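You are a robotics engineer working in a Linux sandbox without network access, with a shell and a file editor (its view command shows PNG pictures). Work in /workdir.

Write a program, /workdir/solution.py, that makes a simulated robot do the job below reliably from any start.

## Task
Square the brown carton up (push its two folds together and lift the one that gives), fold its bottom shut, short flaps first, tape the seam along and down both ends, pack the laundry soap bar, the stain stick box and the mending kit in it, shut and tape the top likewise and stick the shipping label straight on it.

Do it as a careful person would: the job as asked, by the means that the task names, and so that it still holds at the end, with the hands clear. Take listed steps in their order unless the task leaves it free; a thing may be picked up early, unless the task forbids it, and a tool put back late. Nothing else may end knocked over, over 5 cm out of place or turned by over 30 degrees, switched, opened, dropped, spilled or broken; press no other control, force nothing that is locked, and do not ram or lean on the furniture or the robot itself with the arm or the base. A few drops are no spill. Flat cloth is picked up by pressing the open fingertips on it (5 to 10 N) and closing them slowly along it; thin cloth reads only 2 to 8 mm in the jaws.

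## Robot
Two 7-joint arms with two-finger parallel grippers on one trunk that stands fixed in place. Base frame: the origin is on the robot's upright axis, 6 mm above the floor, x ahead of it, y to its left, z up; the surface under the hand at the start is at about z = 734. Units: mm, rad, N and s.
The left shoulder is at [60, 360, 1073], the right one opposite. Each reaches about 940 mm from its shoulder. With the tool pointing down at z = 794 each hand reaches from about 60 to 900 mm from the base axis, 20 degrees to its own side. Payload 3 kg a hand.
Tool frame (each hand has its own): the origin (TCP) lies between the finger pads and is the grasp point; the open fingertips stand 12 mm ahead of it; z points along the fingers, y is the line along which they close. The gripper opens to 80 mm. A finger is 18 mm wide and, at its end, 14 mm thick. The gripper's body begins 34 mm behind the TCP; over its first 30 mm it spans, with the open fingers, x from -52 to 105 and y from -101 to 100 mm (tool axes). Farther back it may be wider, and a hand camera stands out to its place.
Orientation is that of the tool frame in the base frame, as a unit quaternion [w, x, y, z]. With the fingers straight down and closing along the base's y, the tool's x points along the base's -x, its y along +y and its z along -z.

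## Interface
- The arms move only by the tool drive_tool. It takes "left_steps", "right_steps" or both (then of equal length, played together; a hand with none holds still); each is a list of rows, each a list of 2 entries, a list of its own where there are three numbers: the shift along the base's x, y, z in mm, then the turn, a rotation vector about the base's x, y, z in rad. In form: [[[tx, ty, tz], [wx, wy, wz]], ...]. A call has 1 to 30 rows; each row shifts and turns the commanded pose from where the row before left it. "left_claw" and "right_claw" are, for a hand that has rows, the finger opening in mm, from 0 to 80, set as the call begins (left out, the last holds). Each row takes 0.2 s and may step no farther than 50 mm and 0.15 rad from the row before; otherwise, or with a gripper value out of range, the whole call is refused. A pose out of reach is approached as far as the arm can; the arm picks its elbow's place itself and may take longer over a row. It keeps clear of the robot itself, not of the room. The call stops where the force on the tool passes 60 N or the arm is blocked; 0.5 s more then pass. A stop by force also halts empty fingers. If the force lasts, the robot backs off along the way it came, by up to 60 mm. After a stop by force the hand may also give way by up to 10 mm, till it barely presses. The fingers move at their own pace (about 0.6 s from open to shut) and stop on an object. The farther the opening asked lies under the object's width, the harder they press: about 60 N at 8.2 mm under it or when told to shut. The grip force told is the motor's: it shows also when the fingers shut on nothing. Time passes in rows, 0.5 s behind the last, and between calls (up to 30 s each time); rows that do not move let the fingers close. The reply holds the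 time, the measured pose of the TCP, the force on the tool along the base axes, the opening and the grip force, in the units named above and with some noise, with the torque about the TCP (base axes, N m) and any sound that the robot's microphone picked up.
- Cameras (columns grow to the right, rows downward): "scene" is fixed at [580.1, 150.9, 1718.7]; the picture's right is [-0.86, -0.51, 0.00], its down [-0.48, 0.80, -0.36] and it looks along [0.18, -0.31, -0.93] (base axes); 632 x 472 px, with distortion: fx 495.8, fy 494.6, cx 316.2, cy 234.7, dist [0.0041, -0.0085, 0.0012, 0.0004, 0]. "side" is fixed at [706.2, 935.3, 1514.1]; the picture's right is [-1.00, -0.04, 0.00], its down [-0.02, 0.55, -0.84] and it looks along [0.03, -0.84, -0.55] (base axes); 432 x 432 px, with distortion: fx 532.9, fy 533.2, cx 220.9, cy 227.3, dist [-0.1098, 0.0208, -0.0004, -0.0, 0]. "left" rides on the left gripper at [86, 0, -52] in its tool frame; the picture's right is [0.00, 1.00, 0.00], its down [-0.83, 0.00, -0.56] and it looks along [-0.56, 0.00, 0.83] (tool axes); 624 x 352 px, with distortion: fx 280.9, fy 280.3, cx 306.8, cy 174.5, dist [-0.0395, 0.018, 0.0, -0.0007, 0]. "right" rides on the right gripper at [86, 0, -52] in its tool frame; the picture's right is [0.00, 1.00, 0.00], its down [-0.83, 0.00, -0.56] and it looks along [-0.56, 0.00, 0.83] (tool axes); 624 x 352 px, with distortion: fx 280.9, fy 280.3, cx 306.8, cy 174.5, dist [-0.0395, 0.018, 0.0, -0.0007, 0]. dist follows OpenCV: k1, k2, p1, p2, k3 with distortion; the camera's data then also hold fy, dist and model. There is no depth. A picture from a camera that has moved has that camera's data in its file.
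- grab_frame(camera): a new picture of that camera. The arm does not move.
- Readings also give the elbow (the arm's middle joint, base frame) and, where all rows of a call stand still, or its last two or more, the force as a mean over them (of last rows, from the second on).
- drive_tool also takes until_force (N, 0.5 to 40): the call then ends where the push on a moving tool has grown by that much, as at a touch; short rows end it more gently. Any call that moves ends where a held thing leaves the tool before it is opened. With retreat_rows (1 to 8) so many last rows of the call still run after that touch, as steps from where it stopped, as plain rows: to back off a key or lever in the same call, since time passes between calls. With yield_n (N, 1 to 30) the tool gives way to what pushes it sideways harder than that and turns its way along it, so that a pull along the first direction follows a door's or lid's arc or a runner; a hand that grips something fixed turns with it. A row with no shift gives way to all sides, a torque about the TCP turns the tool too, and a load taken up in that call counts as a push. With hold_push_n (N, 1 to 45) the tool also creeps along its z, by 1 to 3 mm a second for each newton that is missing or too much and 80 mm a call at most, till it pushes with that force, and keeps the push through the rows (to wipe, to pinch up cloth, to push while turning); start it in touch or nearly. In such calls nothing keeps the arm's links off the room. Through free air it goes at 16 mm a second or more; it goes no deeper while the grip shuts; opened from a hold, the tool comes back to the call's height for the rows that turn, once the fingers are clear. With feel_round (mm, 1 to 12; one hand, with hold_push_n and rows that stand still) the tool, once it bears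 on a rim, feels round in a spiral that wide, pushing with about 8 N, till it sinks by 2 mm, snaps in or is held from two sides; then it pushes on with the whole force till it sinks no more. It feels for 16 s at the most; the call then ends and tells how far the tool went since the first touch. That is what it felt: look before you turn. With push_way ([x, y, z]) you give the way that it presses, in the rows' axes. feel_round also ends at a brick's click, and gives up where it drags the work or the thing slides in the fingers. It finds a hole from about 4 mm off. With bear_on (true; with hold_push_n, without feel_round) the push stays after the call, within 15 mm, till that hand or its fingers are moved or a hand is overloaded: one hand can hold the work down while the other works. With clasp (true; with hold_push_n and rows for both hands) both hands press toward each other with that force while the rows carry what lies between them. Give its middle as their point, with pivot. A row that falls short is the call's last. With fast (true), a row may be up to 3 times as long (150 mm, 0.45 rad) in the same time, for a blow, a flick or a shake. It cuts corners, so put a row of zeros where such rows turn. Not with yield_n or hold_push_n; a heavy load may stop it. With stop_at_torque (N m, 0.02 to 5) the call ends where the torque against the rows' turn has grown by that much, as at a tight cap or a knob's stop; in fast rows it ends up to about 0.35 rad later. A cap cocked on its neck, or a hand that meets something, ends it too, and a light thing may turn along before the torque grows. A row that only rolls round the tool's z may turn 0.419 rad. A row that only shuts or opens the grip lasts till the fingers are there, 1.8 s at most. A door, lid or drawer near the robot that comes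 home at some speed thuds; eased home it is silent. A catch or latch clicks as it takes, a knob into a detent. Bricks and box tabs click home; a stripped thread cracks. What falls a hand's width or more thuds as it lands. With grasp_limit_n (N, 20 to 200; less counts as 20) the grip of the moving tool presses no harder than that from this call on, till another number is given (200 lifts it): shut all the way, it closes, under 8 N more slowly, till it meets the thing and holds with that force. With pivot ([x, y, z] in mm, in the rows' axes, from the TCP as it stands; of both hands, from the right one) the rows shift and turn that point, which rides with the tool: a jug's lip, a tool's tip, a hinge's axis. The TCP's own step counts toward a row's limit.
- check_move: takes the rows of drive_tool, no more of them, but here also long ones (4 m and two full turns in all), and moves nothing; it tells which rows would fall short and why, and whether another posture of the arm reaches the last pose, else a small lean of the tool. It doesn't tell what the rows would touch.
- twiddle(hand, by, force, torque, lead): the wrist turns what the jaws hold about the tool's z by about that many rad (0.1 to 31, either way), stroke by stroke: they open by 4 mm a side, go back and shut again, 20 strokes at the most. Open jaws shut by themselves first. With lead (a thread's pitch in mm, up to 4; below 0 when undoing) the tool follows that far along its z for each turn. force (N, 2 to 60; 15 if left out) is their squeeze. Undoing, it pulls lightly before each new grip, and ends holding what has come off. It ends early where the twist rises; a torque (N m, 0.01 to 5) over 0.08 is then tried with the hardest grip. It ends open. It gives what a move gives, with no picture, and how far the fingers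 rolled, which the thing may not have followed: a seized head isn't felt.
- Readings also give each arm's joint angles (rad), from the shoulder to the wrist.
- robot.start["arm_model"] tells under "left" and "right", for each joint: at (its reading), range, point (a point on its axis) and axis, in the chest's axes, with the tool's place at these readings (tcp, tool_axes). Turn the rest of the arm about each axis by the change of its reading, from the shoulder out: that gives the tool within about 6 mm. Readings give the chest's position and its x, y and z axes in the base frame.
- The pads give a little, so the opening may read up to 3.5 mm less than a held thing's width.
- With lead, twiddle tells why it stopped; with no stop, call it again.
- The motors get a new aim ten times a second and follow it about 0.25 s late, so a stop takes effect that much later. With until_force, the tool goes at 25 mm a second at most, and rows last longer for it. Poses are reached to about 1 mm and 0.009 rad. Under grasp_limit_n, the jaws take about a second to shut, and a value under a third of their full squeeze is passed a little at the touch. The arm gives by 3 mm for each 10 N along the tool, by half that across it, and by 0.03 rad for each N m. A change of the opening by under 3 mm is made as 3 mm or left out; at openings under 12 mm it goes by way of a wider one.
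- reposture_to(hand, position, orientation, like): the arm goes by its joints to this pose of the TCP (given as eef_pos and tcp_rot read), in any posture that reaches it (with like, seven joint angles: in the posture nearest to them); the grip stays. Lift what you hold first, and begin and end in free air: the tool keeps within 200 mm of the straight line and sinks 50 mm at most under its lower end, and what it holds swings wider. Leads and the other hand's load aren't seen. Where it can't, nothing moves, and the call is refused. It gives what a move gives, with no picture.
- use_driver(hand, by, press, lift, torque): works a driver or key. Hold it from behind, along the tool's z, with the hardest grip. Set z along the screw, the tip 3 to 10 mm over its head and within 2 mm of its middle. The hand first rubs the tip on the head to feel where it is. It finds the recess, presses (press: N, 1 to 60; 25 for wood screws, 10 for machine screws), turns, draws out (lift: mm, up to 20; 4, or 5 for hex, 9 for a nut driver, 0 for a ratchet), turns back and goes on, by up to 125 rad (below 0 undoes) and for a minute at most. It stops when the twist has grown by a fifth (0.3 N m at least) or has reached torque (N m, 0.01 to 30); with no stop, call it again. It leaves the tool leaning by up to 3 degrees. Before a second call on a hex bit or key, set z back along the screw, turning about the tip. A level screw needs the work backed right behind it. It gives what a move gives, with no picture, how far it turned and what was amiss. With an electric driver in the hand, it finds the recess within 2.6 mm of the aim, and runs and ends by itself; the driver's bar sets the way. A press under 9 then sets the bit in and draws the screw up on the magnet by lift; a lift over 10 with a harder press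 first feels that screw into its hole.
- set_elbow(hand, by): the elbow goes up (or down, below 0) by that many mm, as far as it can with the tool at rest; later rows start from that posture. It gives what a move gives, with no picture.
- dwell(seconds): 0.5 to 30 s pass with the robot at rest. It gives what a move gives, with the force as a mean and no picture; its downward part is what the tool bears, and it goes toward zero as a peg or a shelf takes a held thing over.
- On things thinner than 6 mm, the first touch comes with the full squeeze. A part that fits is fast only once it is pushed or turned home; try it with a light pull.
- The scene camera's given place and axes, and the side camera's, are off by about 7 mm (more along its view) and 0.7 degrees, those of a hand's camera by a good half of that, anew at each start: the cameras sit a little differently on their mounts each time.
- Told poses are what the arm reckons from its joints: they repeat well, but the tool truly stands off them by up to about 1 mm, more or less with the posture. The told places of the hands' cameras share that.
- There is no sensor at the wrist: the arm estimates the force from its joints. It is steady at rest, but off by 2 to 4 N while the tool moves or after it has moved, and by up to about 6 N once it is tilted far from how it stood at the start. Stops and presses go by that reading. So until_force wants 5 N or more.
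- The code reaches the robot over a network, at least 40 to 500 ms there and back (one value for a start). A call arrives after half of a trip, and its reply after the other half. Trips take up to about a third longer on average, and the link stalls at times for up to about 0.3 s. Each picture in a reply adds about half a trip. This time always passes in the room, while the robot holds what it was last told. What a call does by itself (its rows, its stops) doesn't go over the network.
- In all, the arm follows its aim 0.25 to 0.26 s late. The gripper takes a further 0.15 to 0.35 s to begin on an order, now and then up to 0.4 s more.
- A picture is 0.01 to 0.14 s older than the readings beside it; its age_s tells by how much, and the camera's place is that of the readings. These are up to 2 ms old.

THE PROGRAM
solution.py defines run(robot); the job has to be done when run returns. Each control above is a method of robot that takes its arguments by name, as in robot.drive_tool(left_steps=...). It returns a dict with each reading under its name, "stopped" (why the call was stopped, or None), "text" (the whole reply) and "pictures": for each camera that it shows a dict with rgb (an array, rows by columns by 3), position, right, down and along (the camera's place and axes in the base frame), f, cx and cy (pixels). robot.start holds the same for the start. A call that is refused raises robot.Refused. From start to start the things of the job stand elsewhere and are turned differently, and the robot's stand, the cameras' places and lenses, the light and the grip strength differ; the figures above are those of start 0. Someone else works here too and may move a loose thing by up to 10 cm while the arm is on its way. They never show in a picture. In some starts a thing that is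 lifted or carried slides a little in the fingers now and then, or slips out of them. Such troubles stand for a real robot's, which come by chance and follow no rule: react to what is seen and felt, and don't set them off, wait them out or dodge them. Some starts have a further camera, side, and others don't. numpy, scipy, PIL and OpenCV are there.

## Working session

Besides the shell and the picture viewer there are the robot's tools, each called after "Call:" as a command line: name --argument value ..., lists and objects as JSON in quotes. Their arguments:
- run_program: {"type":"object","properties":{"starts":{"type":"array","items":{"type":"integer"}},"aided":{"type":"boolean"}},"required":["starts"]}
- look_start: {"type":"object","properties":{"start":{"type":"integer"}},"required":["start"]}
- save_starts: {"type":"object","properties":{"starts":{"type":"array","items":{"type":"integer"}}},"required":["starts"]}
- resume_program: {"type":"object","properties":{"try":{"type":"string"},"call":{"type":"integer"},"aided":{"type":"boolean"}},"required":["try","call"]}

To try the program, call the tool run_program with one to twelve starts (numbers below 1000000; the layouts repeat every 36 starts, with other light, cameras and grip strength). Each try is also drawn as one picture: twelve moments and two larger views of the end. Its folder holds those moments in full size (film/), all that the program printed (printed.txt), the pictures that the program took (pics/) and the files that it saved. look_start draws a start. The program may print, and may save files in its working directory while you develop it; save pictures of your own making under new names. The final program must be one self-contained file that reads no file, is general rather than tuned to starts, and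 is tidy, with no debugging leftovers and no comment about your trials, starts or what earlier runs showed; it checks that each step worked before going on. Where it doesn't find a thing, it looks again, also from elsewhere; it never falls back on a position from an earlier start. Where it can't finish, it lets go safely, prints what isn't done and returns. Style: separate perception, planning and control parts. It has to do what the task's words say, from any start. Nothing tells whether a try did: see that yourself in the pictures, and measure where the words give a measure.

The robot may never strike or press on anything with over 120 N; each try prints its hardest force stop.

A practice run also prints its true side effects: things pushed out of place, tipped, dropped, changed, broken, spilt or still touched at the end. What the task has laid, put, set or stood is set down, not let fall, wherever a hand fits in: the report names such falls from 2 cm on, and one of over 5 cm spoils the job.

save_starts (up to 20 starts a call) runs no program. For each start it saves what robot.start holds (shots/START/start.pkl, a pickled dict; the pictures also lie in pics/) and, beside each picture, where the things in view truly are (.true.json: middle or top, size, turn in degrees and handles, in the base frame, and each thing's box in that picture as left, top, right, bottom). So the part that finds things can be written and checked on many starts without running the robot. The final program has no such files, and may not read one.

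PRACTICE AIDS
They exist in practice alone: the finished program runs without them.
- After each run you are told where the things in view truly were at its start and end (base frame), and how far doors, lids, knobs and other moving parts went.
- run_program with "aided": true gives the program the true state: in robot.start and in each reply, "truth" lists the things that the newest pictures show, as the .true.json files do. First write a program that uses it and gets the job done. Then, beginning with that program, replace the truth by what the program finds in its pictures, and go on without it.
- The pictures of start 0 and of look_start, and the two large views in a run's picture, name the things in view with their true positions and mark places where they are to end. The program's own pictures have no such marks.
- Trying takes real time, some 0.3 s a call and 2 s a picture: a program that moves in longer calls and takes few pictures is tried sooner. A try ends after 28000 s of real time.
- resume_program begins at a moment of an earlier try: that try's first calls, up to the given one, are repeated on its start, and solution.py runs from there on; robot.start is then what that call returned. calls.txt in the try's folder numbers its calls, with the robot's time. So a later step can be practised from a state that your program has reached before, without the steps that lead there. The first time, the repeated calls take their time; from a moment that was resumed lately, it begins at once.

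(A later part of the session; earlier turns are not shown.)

Call:
run_program --starts '[2,74]' --aided true

```text
start 2: the program ran to its end; ended at 115 s after 70 calls; force stops 0; side effects: none; picture: runs/042_start2/film.png
truly, at the start (base frame, mm): brown carton middle [602.0, -132.0, 735.0], turned -84.0 degrees; laundry soap bar middle [576.0, 73.0, 750.0], turned 175.0 degrees; brown carton inside top [557.0, -137.0, 821.0], turned -84.0 degrees; stain stick box middle [439.0, 116.0, 751.0], turned -74.0 degrees; mending kit middle [608.0, 188.0, 747.0], turned -167.0 degrees; shipping label middle [728.0, 148.0, 808.0], turned -100.0 degrees; brown carton back wall middle [618.0, -301.0, 744.0], turned to 178.0 degrees (shut 90.0, open 0.0); brown carton back top flap middle [712.0, -292.0, 744.0], turned to 0.0 degrees (shut 90.0, open 0.0); brown carton right wall middle [622.0, -336.0, 738.0], turned to 2.0 degrees (shut 90.0, open 0.0); brown carton back bottom flap middle [525.0, -310.0, 744.0], turned to 0.0 degrees (shut 90.0, open 0.0); brown carton right top flap middle [711.0, -327.0, 738.0], turned to -0.0 degrees (shut 90.0, open 0.0); brown carton right bottom flap middle [532.0, -345.0, 738.0], turned to -0.0 degrees (shut 90.0, open 0.0); brown carton left wall middle [598.0, -97.0, 741.0], turned to 2.0 degrees (shut 90.0, open 0.0); brown carton front top flap middle [695.0, -123.0, 735.0], turned to 0.0 degrees (shut 90.0, open 0.0); brown carton left top flap middle [688.0, -88.0, 741.0], turned to 0.0 degrees (shut 90.0, open 0.0); brown carton front bottom flap middle [508.0, -141.0, 735.0], turned to 0.0 degrees (shut 90.0, open 0.0)
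truly, at the end (base frame, mm): brown carton middle [602.0, -132.0, 735.0], turned -84.0 degrees; laundry soap bar middle [576.0, 73.0, 750.0], turned 175.0 degrees; brown carton inside top [557.0, -137.0, 821.0], turned -84.0 degrees; stain stick box middle [439.0, 116.0, 751.0], turned -74.0 degrees; mending kit middle [608.0, 188.0, 747.0], turned -167.0 degrees; shipping label middle [728.0, 148.0, 808.0], turned -100.0 degrees; brown carton left bottom flap middle [509.0, -106.0, 741.0], turned to 0.0 degrees (shut 90.0, open 0.0); brown carton left wall middle [598.0, -97.0, 741.0], turned to 2.0 degrees (shut 90.0, open 0.0); brown carton front bottom flap middle [508.0, -141.0, 735.0], turned to 0.0 degrees (shut 90.0, open 0.0); brown carton left top flap middle [688.0, -88.0, 741.0], turned to 0.0 degrees (shut 90.0, open 0.0); label feeder middle [754.0, 144.0, 770.0], turned -100.0 degrees; brown carton front top flap middle [695.0, -123.0, 735.0], turned to 0.0 degrees (shut 90.0, open 0.0); brown carton back bottom flap middle [525.0, -310.0, 744.0], turned to 0.0 degrees (shut 90.0, open 0.0); brown carton back wall middle [618.0, -301.0, 744.0], turned to 178.0 degrees (shut 90.0, open 0.0); brown carton right bottom flap middle [532.0, -345.0, 738.0], turned to -0.0 degrees (shut 90.0, open 0.0)
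truly, parts that move: brown carton back wall turns from 90 (shut) to 0 (open) degrees: 178 at the start, 178 to 178 on the way, 178 at the end; brown carton back top flap turns from 90 (shut) to 0 (open) degrees: 0 at the start, 0 to 0 on the way, 0 at the end; brown carton right wall turns from 90 (shut) to 0 (open) degrees: 2 at the start, 2 to 2 on the way, 2 at the end; brown carton back bottom flap turns from 90 (shut) to 0 (open) degrees: 0 at the start, 0 to 0 on the way, 0 at the end; brown carton right top flap turns from 90 (shut) to 0 (open) degrees: -0 at the start, -0 to -0 on the way, -0 at the end; brown carton right bottom flap turns from 90 (shut) to 0 (open) degrees: -0 at the start, -0 to -0 on the way, -0 at the end; brown carton left wall turns from 90 (shut) to 0 (open) degrees: 2 at the start, 2 to 2 on the way, 2 at the end; brown carton front top flap turns from 90 (shut) to 0 (open) degrees: 0 at the start, 0 to 0 on the way, 0 at the end
FAILED step 1 call 70: Failure x sim 115s real 92s

start 74: the program ran to its end; ended at 101 s after 60 calls; force stops 0; side effects: pc stick broken; picture: runs/042_start74/film.png
truly, at the start (base frame, mm): brown carton middle [602.0, -132.0, 735.0], turned -84.0 degrees; laundry soap bar middle [576.0, 73.0, 750.0], turned 175.0 degrees; brown carton inside top [557.0, -137.0, 821.0], turned -84.0 degrees; stain stick box middle [439.0, 116.0, 751.0], turned -74.0 degrees; mending kit middle [608.0, 188.0, 747.0], turned -167.0 degrees; shipping label middle [728.0, 148.0, 808.0], turned -100.0 degrees; brown carton back wall middle [618.0, -301.0, 744.0], turned to 178.0 degrees (shut 90.0, open 0.0); brown carton back bottom flap middle [525.0, -310.0, 744.0], turned to 0.0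 degrees (shut 90.0, open 0.0); brown carton right wall middle [622.0, -336.0, 738.0], turned to 2.0 degrees (shut 90.0, open 0.0); brown carton back top flap middle [712.0, -292.0, 744.0], turned to 0.0 degrees (shut 90.0, open 0.0); brown carton left wall middle [598.0, -97.0, 741.0], turned to 2.0 degrees (shut 90.0, open 0.0); brown carton front bottom flap middle [508.0, -141.0, 735.0], turned to 0.0 degrees (shut 90.0, open 0.0); brown carton right bottom flap middle [532.0, -345.0, 738.0], turned to -0.0 degrees (shut 90.0, open 0.0); brown carton left bottom flap middle [509.0, -106.0, 741.0], turned to 0.0 degrees (shut 90.0, open 0.0); brown carton front top flap middle [695.0, -123.0, 735.0], turned to 0.0 degrees (shut 90.0, open 0.0); brown carton right top flap middle [711.0, -327.0, 738.0], turned to -0.0 degrees (shut 90.0, open 0.0)
truly, at the end (base frame, mm): brown carton middle [602.0, -132.0, 735.0], turned -84.0 degrees; laundry soap bar middle [576.0, 73.0, 750.0], turned 175.0 degrees; brown carton inside top [557.0, -137.0, 821.0], turned -84.0 degrees; stain stick box middle [440.0, 116.0, 751.0], turned -74.0 degrees; mending kit middle [608.0, 188.0, 747.0], turned -167.0 degrees; shipping label middle [728.0, 148.0, 808.0], turned -100.0 degrees; brown carton left bottom flap middle [509.0, -106.0, 741.0], turned to 0.0 degrees (shut 90.0, open 0.0); brown carton left wall middle [598.0, -97.0, 741.0], turned to 2.0 degrees (shut 90.0, open 0.0); brown carton front bottom flap middle [508.0, -141.0, 735.0], turned to 0.0 degrees (shut 90.0, open 0.0); brown carton left top flap middle [688.0, -88.0, 741.0], turned to 0.0 degrees (shut 90.0, open 0.0); label feeder middle [754.0, 144.0, 770.0], turned -100.0 degrees; brown carton front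 top flap middle [695.0, -123.0, 735.0], turned to 0.0 degrees (shut 90.0, open 0.0); brown carton back bottom flap middle [525.0, -310.0, 744.0], turned to 0.0 degrees (shut 90.0, open 0.0); brown carton back wall middle [618.0, -301.0, 744.0], turned to 178.0 degrees (shut 90.0, open 0.0); brown carton right bottom flap middle [532.0, -345.0, 738.0], turned to -0.0 degrees (shut 90.0, open 0.0)
truly, parts that move: brown carton back wall turns from 90 (shut) to 0 (open) degrees: 178 at the start, 178 to 178 on the way, 178 at the end; brown carton back bottom flap turns from 90 (shut) to 0 (open) degrees: 0 at the start, 0 to 0 on the way, 0 at the end; brown carton right wall turns from 90 (shut) to 0 (open) degrees: 2 at the start, 2 to 2 on the way, 2 at the end; brown carton back top flap turns from 90 (shut) to 0 (open) degrees: 0 at the start, 0 to 0 on the way, 0 at the end; brown carton left wall turns from 90 (shut) to 0 (open) degrees: 2 at the start, 2 to 2 on the way, 2 at the end; brown carton front bottom flap turns from 90 (shut) to 0 (open) degrees: 0 at the start, 0 to 0 on the way, 0 at the end; brown carton right bottom flap turns from 90 (shut) to 0 (open) degrees: -0 at the start, -0 to -0 on the way, -0 at the end; brown carton left bottom flap turns from 90 (shut) to 0 (open) degrees: 0 at the start, 0 to 0 on the way, 0 at the end
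FAILED step 1 call 60: Failure x sim 101s real 74s
```

```bash
cd /workdir && for r in runs/042*; do echo $r; grep "^PH\|FAILED" $r/log.txt | cut -c1-100 | tr '\n' ';'; done
```

```text
runs/042_start2
PH 4 40.0 35.2 13.5;PH   lifted -0.7999999999999998 0;PH 4.2 40.2 35.6 2.9;PH 4.4 40.8 35.8 1.4;PH 4.6 40.8 36.0 0.5;PH 4.8 41.0 36.0 0.2;PH 5 41.0 36.0 0.0;PH 5.2 41.0 36.0 0.0;PH 5.5 42.0 36.0 0.0;PH 5.8 42.0 36.0 0.1;PH 6.1 42.0 36.0 0.1;PH 6.4 42.0 36.0 0.1;PH 6.7 43.0 36.0 0.0;PH 8 44.0 36.0 0.0;PH 8.3 44.0 36.0 0.1;PH 8.6 45.0 36.0 0.0;FAILED step 1 call 70: Failure x;runs/042_start74
PH 4 40.0 35.4 7.2;PH   lifted -3.9 0;PH 4.2 40.3 35.8 1.4;PH 4.4 41.0 36.0 0.6;PH 4.6 41.0 35.4 0.1;PH 4.8 40.3 35.4 0.0;PH 5 41.4 35.4 0.0;PH 5.2 41.4 35.4 0.1;PH 5.5 41.4 35.4 0.0;PH 5.8 41.4 35.4 0.1;PH 6.1 42.4 35.4 0.0;PH 6.4 42.4 35.4 0.1;PH 6.7 42.4 35.4 0.1;PH 8 44.5 35.4 0.1;PH 8.3 44.5 35.4 0.2;PH 8.6 44.5 35.4 0.0;FAILED step 1 call 60: Failure x;
```

```bash
cd /workdir; wc -l src/*; ls runs | tail -8; cat build
```

```text
  117 src/00_head.py
  433 src/10_vision.py
  166 src/20_poses.py
  517 src/25_plan.py
  243 src/30_control.py
  395 src/40_job.py
 1871 total
036_start5
037_start5
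038_start5
039_start5
040_start5
041_start5
042_start2
042_start74
#!/usr/bin/env python3
"""build [final] [last=N] [from=RUNPREFIX:STEP] [extra=file]"""
import sys,glob,pickle
a=dict(x.split('=') if '=' in x else (x,1) for x in sys.argv[1:])
s=''.join(open(f).read() for f in sorted(glob.glob('/workdir/src/*.py')))
if 'final' not in a:
    R=None
    if 'from' in a:
        r,k=a['from'].split(':'); d=glob.glob(f'/workdir/runs/{r}')+glob.glob(f'/workdir/runs/{r}*'); R=pickle.load(open(f'{d[0]}/state{k}.pkl','rb')); print('resume',d[0].split('/')[-1],'call',R['call'])
    s+=f"\n\narray=np.array\nRESUME={R!r}\nLAST={a.get('last',99)}\nWHY=0\nTRACE={open('/workdir/dev/trace.txt').read().split()!r}\n"
    if 'extra' in a: s+=open(a['extra']).read()
    s+=open('/workdir/dev/hooks.py').read()
compile(s,'solution.py','exec'); open('/workdir/solution.py','w').write(s)
```

```bash
cd /workdir; cat src/40_job.py
```

```text
# ----------------------------------------------------------------------------
# The job
# ----------------------------------------------------------------------------

def needed(plan, what):
    if plan is None:
        raise Failure(f"no way was found to {what}")
    return plan


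def both(frame, pose_of, stations):
    return {hand: [frame @ pose_of(hand, station) for station in stations] for hand in HANDS}


class Job:
    def __init__(self, robot):
        self.scene = Scene()
        self.planner = Planner(robot.start, self.scene)
        self.arms = Arms(robot, self.planner)
        self.eyes = Eyes(robot, self.arms)
        self.gun_home = None
        self.packer = None

    @property
    def carton(self):
        return self.scene.poses[CARTON]

    def steps(self):
        return [("find the things", self.eyes.survey),
                ("square the carton up", self.square_up),
                ("stand it bottom up", self.stand_up),
                ("fold the bottom's short flaps", lambda: self.fold_short_flaps(OPEN_HEIGHT)),
                ("fold the bottom's long flaps", lambda: self.fold_long_flaps(OPEN_HEIGHT)),
                ("tape the bottom", lambda: self.tape(OPEN_HEIGHT)),
                ("turn the carton over", self.turn_over),
                ("pack the goods", self.pack),
                ("fold the top's short flaps", lambda: self.fold_short_flaps(SHUT_HEIGHT)),
                ("fold the top's long flaps", lambda: self.fold_long_flaps(SHUT_HEIGHT)),
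                ("tape the top", lambda: self.tape(SHUT_HEIGHT)),
                ("stick the label on", self.stick_label)]

    # Sliding things along the table

    def drag(self, stroke, force):
        self.arms.travel(stroke, *[self.arms.parking(hand) for hand in HANDS if hand != stroke.hand], above=40)
        self.arms.go(stroke.hand, stroke.poses[0] + 3 * Z, step=8, rest=2)
        if self.arms.press(stroke.hand, force, 14):
            self.arms.shift([stroke.hand], stroke.poses[-1].p - stroke.poses[0].p, step=10)
        self.arms.shift([stroke.hand], 60 * Z, step=20)

    def make_room(self):
        """Shifts the flat carton, and what else is in the way, till the hands fit beside its folds."""
        for _ in range(5):
            plan = self.planner.squaring([0 * X])
            if plan:
                return plan
            in_the_way, plan = self.planner.making_room()
            for name in in_the_way:
                if name == GUN:
                    self.lay_gun_aside(plan.strokes)
                else:
                    self.drag(needed(self.planner.dragging_aside(name, plan.strokes), f"move the {name} aside").strokes[0], 4)
                    self.eyes.seek(name)
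            if not in_the_way:
                self.drag(needed(self.planner.flat_carton_press(plan.option[0]), "shift the carton").strokes[0], 6)
                self.scene.poses[CARTON] = self.carton @ Pose(plan.option[0])
            self.look_over_flat_carton()
        raise Failure("no room could be made beside the carton's folds")

    def look_over_flat_carton(self):
        self.arms.travel(*[Stroke(hand, [viewing(self.carton(0, y, 0), 0, 66, 360)]) for hand, y in zip(HANDS, (130, -270))])
        self.eyes.update([self.eyes.snap(hand) for hand in HANDS], CARTON, GUN, *GOODS)

    # Squaring

    def square_up(self):
        for _ in range(5):
            plan = self.make_room()
            self.arms.travel(*plan.strokes[1:3], above=110)
            if not self.eyes.update([self.eyes.snap(hand) for hand in HANDS], CARTON, GUN, *GOODS):
                self.open_out(*plan.option[1:])
                return self.set_creases(plan.option[1])
        raise Failure("the things round the carton do not stay put")

    def open_out(self, x, slide):
        """Pushes the folds together and lifts the right one till the walls stand upright."""
        def folds(angles, off=0.):
            return both(self.carton, lambda hand, angle: raising(x, angle, slide, off)[hand], angles)

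        self.arms.move({hand: [way[0] + 12 * Z] for hand, way in folds([2], 16).items()}, step=12)
        self.arms.move(folds([2], 16), step=4)
        self.arms.move(folds([2]), step=3)
        self.arms.move(folds(np.linspace(4, 80, 30)))
        self.scene.set_carton(self.carton @ Pose(-Y * slide), Planner.TUBE)

    def set_creases(self, x):
        """Racks the opened tube past square, one way or the other, until it rests square."""
        arms, angle = self.arms, 80
        for hold, tolerance in ((60, 2), (90, 2.5), (120, 4), (120, 6)):
            arms.go("right", self.carton @ racking(x, angle), step=3, twist=.04)
            if angle < 90:
                self.rack_over(x, angle, hold)
            else:
                arms.go("right", *[self.carton @ racking(x, a) for a in np.linspace(angle, 90 - (angle - 90) * (hold - 90) / 30, 5)], step=8)
                arms.shift(["right"], 24 * Z, step=3)
            arms.shift(["right"], 50 * Z, step=25)
            pose, angle = needed(fit_tube(self.eyes.round_carton(80), self.carton), "see the opened carton")
            self.scene.set_carton(pose, Planner.TUBE)
            if abs(angle - 90) < tolerance:
                return
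            left, right = Stroke("left", [pose @ backing(x, angle, 14)], 36), Stroke("right", [pose @ racking(x, angle, 3, 6)])
            arms.travel(left if angle < 90 else arms.parking("left"), right, above=50)
            if angle < 90:
                arms.go("left", *left.poses, pose @ backing(x, angle, 2), step=6)
            arms.go("right", *right.poses, step=10)
        raise Failure("the carton does not stay square")

    def rack_over(self, x, angle, hold):
        arms, tube, angles = self.arms, self.carton, np.linspace(angle, 100, 9)
        arms.move({"left": [tube @ backing(x, a) for a in angles], "right": [tube @ racking(x, a) for a in angles]}, step=8)
        arms.go("left", *[arms.aim["left"] + tube.R @ away for away in (vec(0, 55, 110), vec(0, 165, 170))], step=25)
        arms.go("right", *[tube @ racking(x, a) for a in range(105, 136, 5)], step=10)
        arms.wait(hold)
        arms.go("right", *[tube @ racking(x, a, 6, 0) for a in range(130, 79, -5)], step=10)

    # Turning the carton

    def tumble(self, plan, size):
        """Clasps the carton between the hands, gives it a quarter turn and sets it down."""
        goal, way, contact, roll = plan.option
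        grip = Pose(contact, turn(Y * rad(roll)))
        resting = tumbling(self.carton, goal, size, way, 0)

        def clasp(middles, off):
            return {hand: [middle @ grip @ clasping(hand, size[1] / 2 + off) for middle in middles] for hand in HANDS}

        def squeeze():
            return (self.arms.force("left") - self.arms.force("right")) @ self.carton.R[:, 1] / 2

        self.arms.travel(*plan.strokes[1:3])
        self.arms.move(clasp(resting[:1], 6), step=6, rest=2)
        free = squeeze()
        for off in range(-5, -18, -2):
            self.arms.move(clasp(resting[:1], off), step=3, rest=2)
            if squeeze() - free > 6.5:
                break
        else:
            raise Failure("the hands do not get hold of the carton")
        self.arms.move(clasp(tumbling(self.carton, goal, size, way, 20), off), step=20, twist=.09)
        self.arms.move(clasp([resting[-1] + -1.5 * Z], off), step=3)
        self.arms.move(clasp([resting[-1] + -1.5 * Z], 22), step=5)
        self.scene.set_carton(goal, size[::-1])

    def stand_up(self):
        self.tumble(needed(self.planner.standing_up(), "stand the carton up"), Planner.TUBE)
        self.scene.set_carton(self.carton @ flat(0, 0, 0, np.pi / 2), Planner.STANDING + FLAP * Z)
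        self.eyes.measure_standing(OPEN_HEIGHT, (0, 0), (0, 0))

    def turn_over(self):
        plan = needed(self.planner.flipping(0), "turn the carton over")
        self.tumble(plan, Planner.STANDING)
        self.tumble(needed(self.planner.flipping(1, plan.option[1]), "turn the carton over"), Planner.STANDING[::-1])
        self.eyes.measure_standing(SHUT_HEIGHT, (0, 0), (0, 0))
        goal, self.packer = needed(self.planner.packing_place(), "reach into the carton").option
        self.swing_to(goal, SHUT_HEIGHT)
        self.eyes.measure_standing(SHUT_HEIGHT, (0, 0), (0, 0))

    def swing_to(self, goal, height):
        """Slides and turns the standing carton by one of its raised long flaps."""
        stroke = needed(self.planner.turning(goal, height), "turn the carton round").strokes[0]
        hand = stroke.hand
        self.arms.travel(stroke, *[self.arms.parking(other) for other in HANDS if other != hand], above=55)
        self.arms.go(hand, stroke.poses[0], step=15)
        self.arms.jaws(hand, 0, limit=25)
        self.arms.go(hand, *stroke.poses, step=18, twist=.1)
        self.arms.jaws(hand, 40)
        self.arms.shift([hand], 60 * Z, step=25)
        self.scene.poses[CARTON] = goal

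    # Flaps

    def fold_short_flaps(self, height):
        """Bends each short flap far in, for as long as it takes to rest level."""
        arms, hands = self.arms, HANDS
        facing = {hand: self.planner.short_flap_facing(hand, self.carton) for hand in HANDS}

        def flaps(angles):
            return {hand: [self.carton @ on_short_flap(hand, facing[hand], height, angle) for angle in angles] for hand in hands}

        for bend, hold in ((152, 3), (158, 10), (165, 30), (168, 90)):
            arms.travel(*[Stroke(hand, way) for hand, way in flaps((-22, 90, 160)).items()], above=60)
            arms.move(flaps([-22]), step=20)
            arms.move(flaps(np.linspace(-10, bend, 22)))
            arms.wait(hold)
            arms.move(flaps(range(140, 49, -15)))
            arms.shift(hands, 90 * Z, step=25)
            views = self.eyes.measure_standing(height, (0, 0))[1]
            hands = [hand for hand in HANDS if short_flap_angle(views, self.carton, height, SIDE[hand]) < 88]
            if not hands:
                return
        raise Failure("the short flaps do not stay folded")

    def fold_long_flaps(self, height):
        def flaps(angles, radius=55):
            return both(self.carton, lambda hand, angle: on_long_flap(hand, height, angle, radius), angles)

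        self.swing_to(needed(self.planner.taping_place(height), "tape the carton").option, height)
        self.eyes.measure_standing(height, (0, 0))
        self.arms.travel(*[Stroke(hand, way, 60) for hand, way in flaps((-28, 95), 65).items()])
        self.arms.move(flaps(range(-10, 31, 8), 62), rest=2)
        self.arms.move(flaps(np.linspace(38, 97, 9)), rest=2)
        self.arms.wait(15)
        self.arms.move(flaps(range(85, 9, -15)))
        self.arms.shift(HANDS, 60 * Z, step=25)
        self.eyes.measure_standing(height, (50, 50))

    # Tape

    def take_gun(self):
        """Grips the gun by its handle and lifts it; gives the hand's pose in the gun's frame."""
        for _ in range(5):
            plan = needed(self.planner.gun_grip(), "take the tape gun")
            self.arms.travel(plan.strokes[0])
            if self.eyes.update([self.eyes.snap("right")], GUN):
                self.gun_home = None
                continue
            grip = self.scene.poses[GUN] @ plan.option
            self.arms.go("right", grip + 45 * Z, grip, step=12)
            self.arms.jaws("right", 0)
            if 16 < self.arms.gap("right") < 28:
                self.eyes.snap("right")
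                self.gun_home = self.gun_home or self.scene.poses[GUN]
                self.arms.shift(["right"], 90 * Z, step=20)
                return plan.option
            self.arms.jaws("right", 56)
            self.arms.shift(["right"], 90 * Z, step=20)
        raise Failure("the tape gun could not be gripped")

    def put_gun(self, place, hold):
        stroke = Stroke("right", [place @ hold], 22, carried(GUN_BALLS, hold.inverse()))
        self.arms.travel(stroke, above=50, without=[GUN], twist=.11, open_jaws=False)
        self.arms.go("right", place @ hold + 10 * Z, step=12)
        self.arms.go("right", place @ hold + -1 * Z, step=3)
        self.arms.jaws("right", 56)
        self.arms.shift(["right"], 90 * Z, step=25)
        self.scene.poses[GUN] = place

    def lay_gun_aside(self, strokes):
        hold, gun = self.take_gun(), self.scene.poses[GUN]
        places = [gun + distance * vec(-.3, -1, 0) for distance in range(20, 131, 10)]
        self.put_gun(next((place for place in places if self.planner.room_left_by(GUN, place, strokes) > 20), places[-1]), hold)

    def tape(self, height):
        arms, top = self.arms, self.carton + Z * height

        def roll(stations, step):
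            arms.go("right", *[top @ gun_at(*station) @ hold for station in stations], step=step, twist=.05, rest=2)

        arms.travel(Stroke("left", [top @ straddling(0), top @ steadying(0)]), arms.parking("right"), above=95)
        arms.go("left", top @ straddling(10), step=10)
        arms.go("left", top @ straddling(-11), step=4, rest=2)
        self.scene.set_carton(self.carton, (2 * HALF_LONG, 2 * HALF_WIDE, height))
        hold = self.take_gun()
        place = self.scene.poses[GUN]
        stroke = self.planner.tape_stroke(self.carton, height, hold)
        arms.travel(stroke, without=[GUN], twist=.11, open_jaws=False)
        self.eyes.snap("right")
        roll(TAPE_APPROACH, 25)
        free = arms.force("right")[2]
        roll(TAPE_UP, 4)
        top += Z * np.clip((arms.force("right")[2] - free - 10) / 2.2, -6, 6)
        arms.go("left", top @ straddling(15), top @ straddling(40) + top.R @ vec(0, 70, 0), top @ steadying(25), jaws={"left": 60}, step=20)
        arms.go("left", self.carton @ steadying(height - 4), step=5, rest=2)
        roll(TAPE_ALONG, 9)
        roll(TAPE_DOWN, 4)
        arms.heard = ""
        roll(TAPE_CUT, 5)
        roll(TAPE_LEAVE[:1], 5)
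        roll(TAPE_LEAVE[1:], 25)
        if "snap" not in arms.heard:
            raise Failure("the tape was not cut")
        self.put_gun(place if height == OPEN_HEIGHT else self.gun_home, hold)
        arms.shift(["left"], 60 * Z, step=20)
        self.eyes.measure_standing(height)

    # Packing

    def pack(self):
        waiting = list(GOODS)
        self.inside = self.look_inside()
        for _ in range(14):
            if not waiting:
                return
            names = waiting[:-1] or waiting
            plans = {name: self.planner.good_grip(self.packer, name) for name in names}
            name = next((name for name in names if plans[name]), None)
            if name is None:
                self.drag(needed(self.planner.dragging_free(self.packer, names[0]), f"take the {names[0]}").strokes[0], 4)
                self.eyes.seek(names[0])
            elif self.take_good(name, plans[name], waiting) and self.stow(name, plans[name].option[1]):
                waiting.remove(name)
                del self.scene.poses[name]
        raise Failure("not packed: " + ", ".join(waiting))

    def take_good(self, name, plan, loose):
        arms, hand, (end, lean, play) = self.arms, self.packer, plan.option
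        arms.travel(plan.strokes[0], *[arms.parking(other) for other in HANDS if other != hand])
        known = self.scene.poses[name]
        if self.eyes.update([self.eyes.snap(hand)], *loose):
            return False
        pose = self.scene.poses[name]
        grip = flat(*pose.p, known.yaw + wrap(pose.yaw - known.yaw, np.pi) + end) @ holding_good(name, lean)
        arms.go(hand, grip + 60 * Z, grip + 30 * Z, step=20, rest=1)
        held = not arms.go(hand, grip, step=4, until_force=7) and self.grip_gently(hand, GOODS[name][1], name == SOAP)
        if not held:
            arms.jaws(hand, GOODS[name][1] + play)
        arms.shift([hand], 40 * Z, step=10, grasp_limit_n=22)
        return held

    def grip_gently(self, hand, width, firm):
        """Closes the jaws bit by bit till they just hold, so that a light box is not dented."""
        if firm:
            self.arms.jaws(hand, width - 2.5)
            return self.arms.squeeze(hand) > 8
        ask = width + 1
        for _ in range(10):
            self.arms.jaws(hand, width + 4.5)
            self.arms.jaws(hand, ask)
            force, gap = self.arms.squeeze(hand), self.arms.gap(hand)
            if force > 3.5:
                return True
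            if gap < width - 3:
                break
            ask = gap - .65 if force < .5 else gap + force / 10 - .55
        return False

    def stow(self, name, lean):
        hand, size = self.packer, GOODS[name]
        way = [self.carton @ stowing(name, up) for up in (215, 48 - 1.4 * lean, 0)]
        load = carried(edge_balls(size, 0), holding_good(name, lean).inverse())
        self.arms.travel(Stroke(hand, way, size[1], load), without=[name], twist=.11, open_jaws=False)
        self.eyes.snap(hand)
        self.arms.go(hand, way[1], step=12, rest=1)
        self.arms.go(hand, way[2], step=2.5, until_force=7)
        self.arms.jaws(hand, size[1] + 7)
        self.arms.go(hand, way[0], step=12)
        before, self.inside = self.inside, self.look_inside()
        return new_in_carton(before, self.inside, self.carton, name) > .4

    def look_inside(self):
        return needed(self.eyes.look(self.carton.p, {self.packer: (0, 30, -30)}, 84, 340) or None, "look into the carton")[0]

    # Label

    def stick_label(self):
        arms = self.arms
        self.eyes.seek(LABEL)
        plan = needed(self.planner.labelling(), "take the label")
        (hand, swing), stroke = plan.option, plan.strokes[0]
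        peel = [self.scene.poses[LABEL] @ pose for pose in peeling(swing)]
        spot = self.planner.label_spot(1)
        lay = [spot @ pose for pose in laying(swing)]
        arms.travel(stroke, *[arms.parking(other) for other in HANDS if other != hand])
        arms.go(hand, peel[1], step=8)
        arms.jaws(hand, 0, limit=25)
        arms.go(hand, *peel[2:], step=5)
        arms.travel(Stroke(hand, lay, 0, LABEL_BALLS), twist=.1, open_jaws=False)
        self.eyes.snap(hand)
        arms.go(hand, *lay, step=4, rest=2)
        arms.jaws(hand, 14)
        arms.shift([hand], -25 * lay[-1].R[:, 2], step=4)
        arms.shift([hand], 50 * Z, step=15)
        arms.travel(Stroke(hand, [spot @ pressing(X * 38, 0)], 24), above=30)
        for x in (38, 0, -38):
            arms.go(hand, spot @ pressing(vec(x, 0, 18), 0), step=20)
            arms.go(hand, spot @ pressing(vec(x, 0, -5), 0), step=5, rest=2)
            arms.go(hand, spot @ pressing(vec(x, 0, 18), 0), step=20)
        self.eyes.measure_standing(SHUT_HEIGHT)

    def withdraw(self):
        self.arms.park(*HANDS)


def run(robot):
    job = Job(robot)
    steps = job.steps()
    for done, (_, step) in enumerate(steps):
        try:
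            step()
        except (Failure, robot.Refused) as trouble:
            print(f"Stopped: {trouble}. Not done: " + "; ".join(name for name, _ in steps[done:]) + ".")
            break
    job.withdraw()
```

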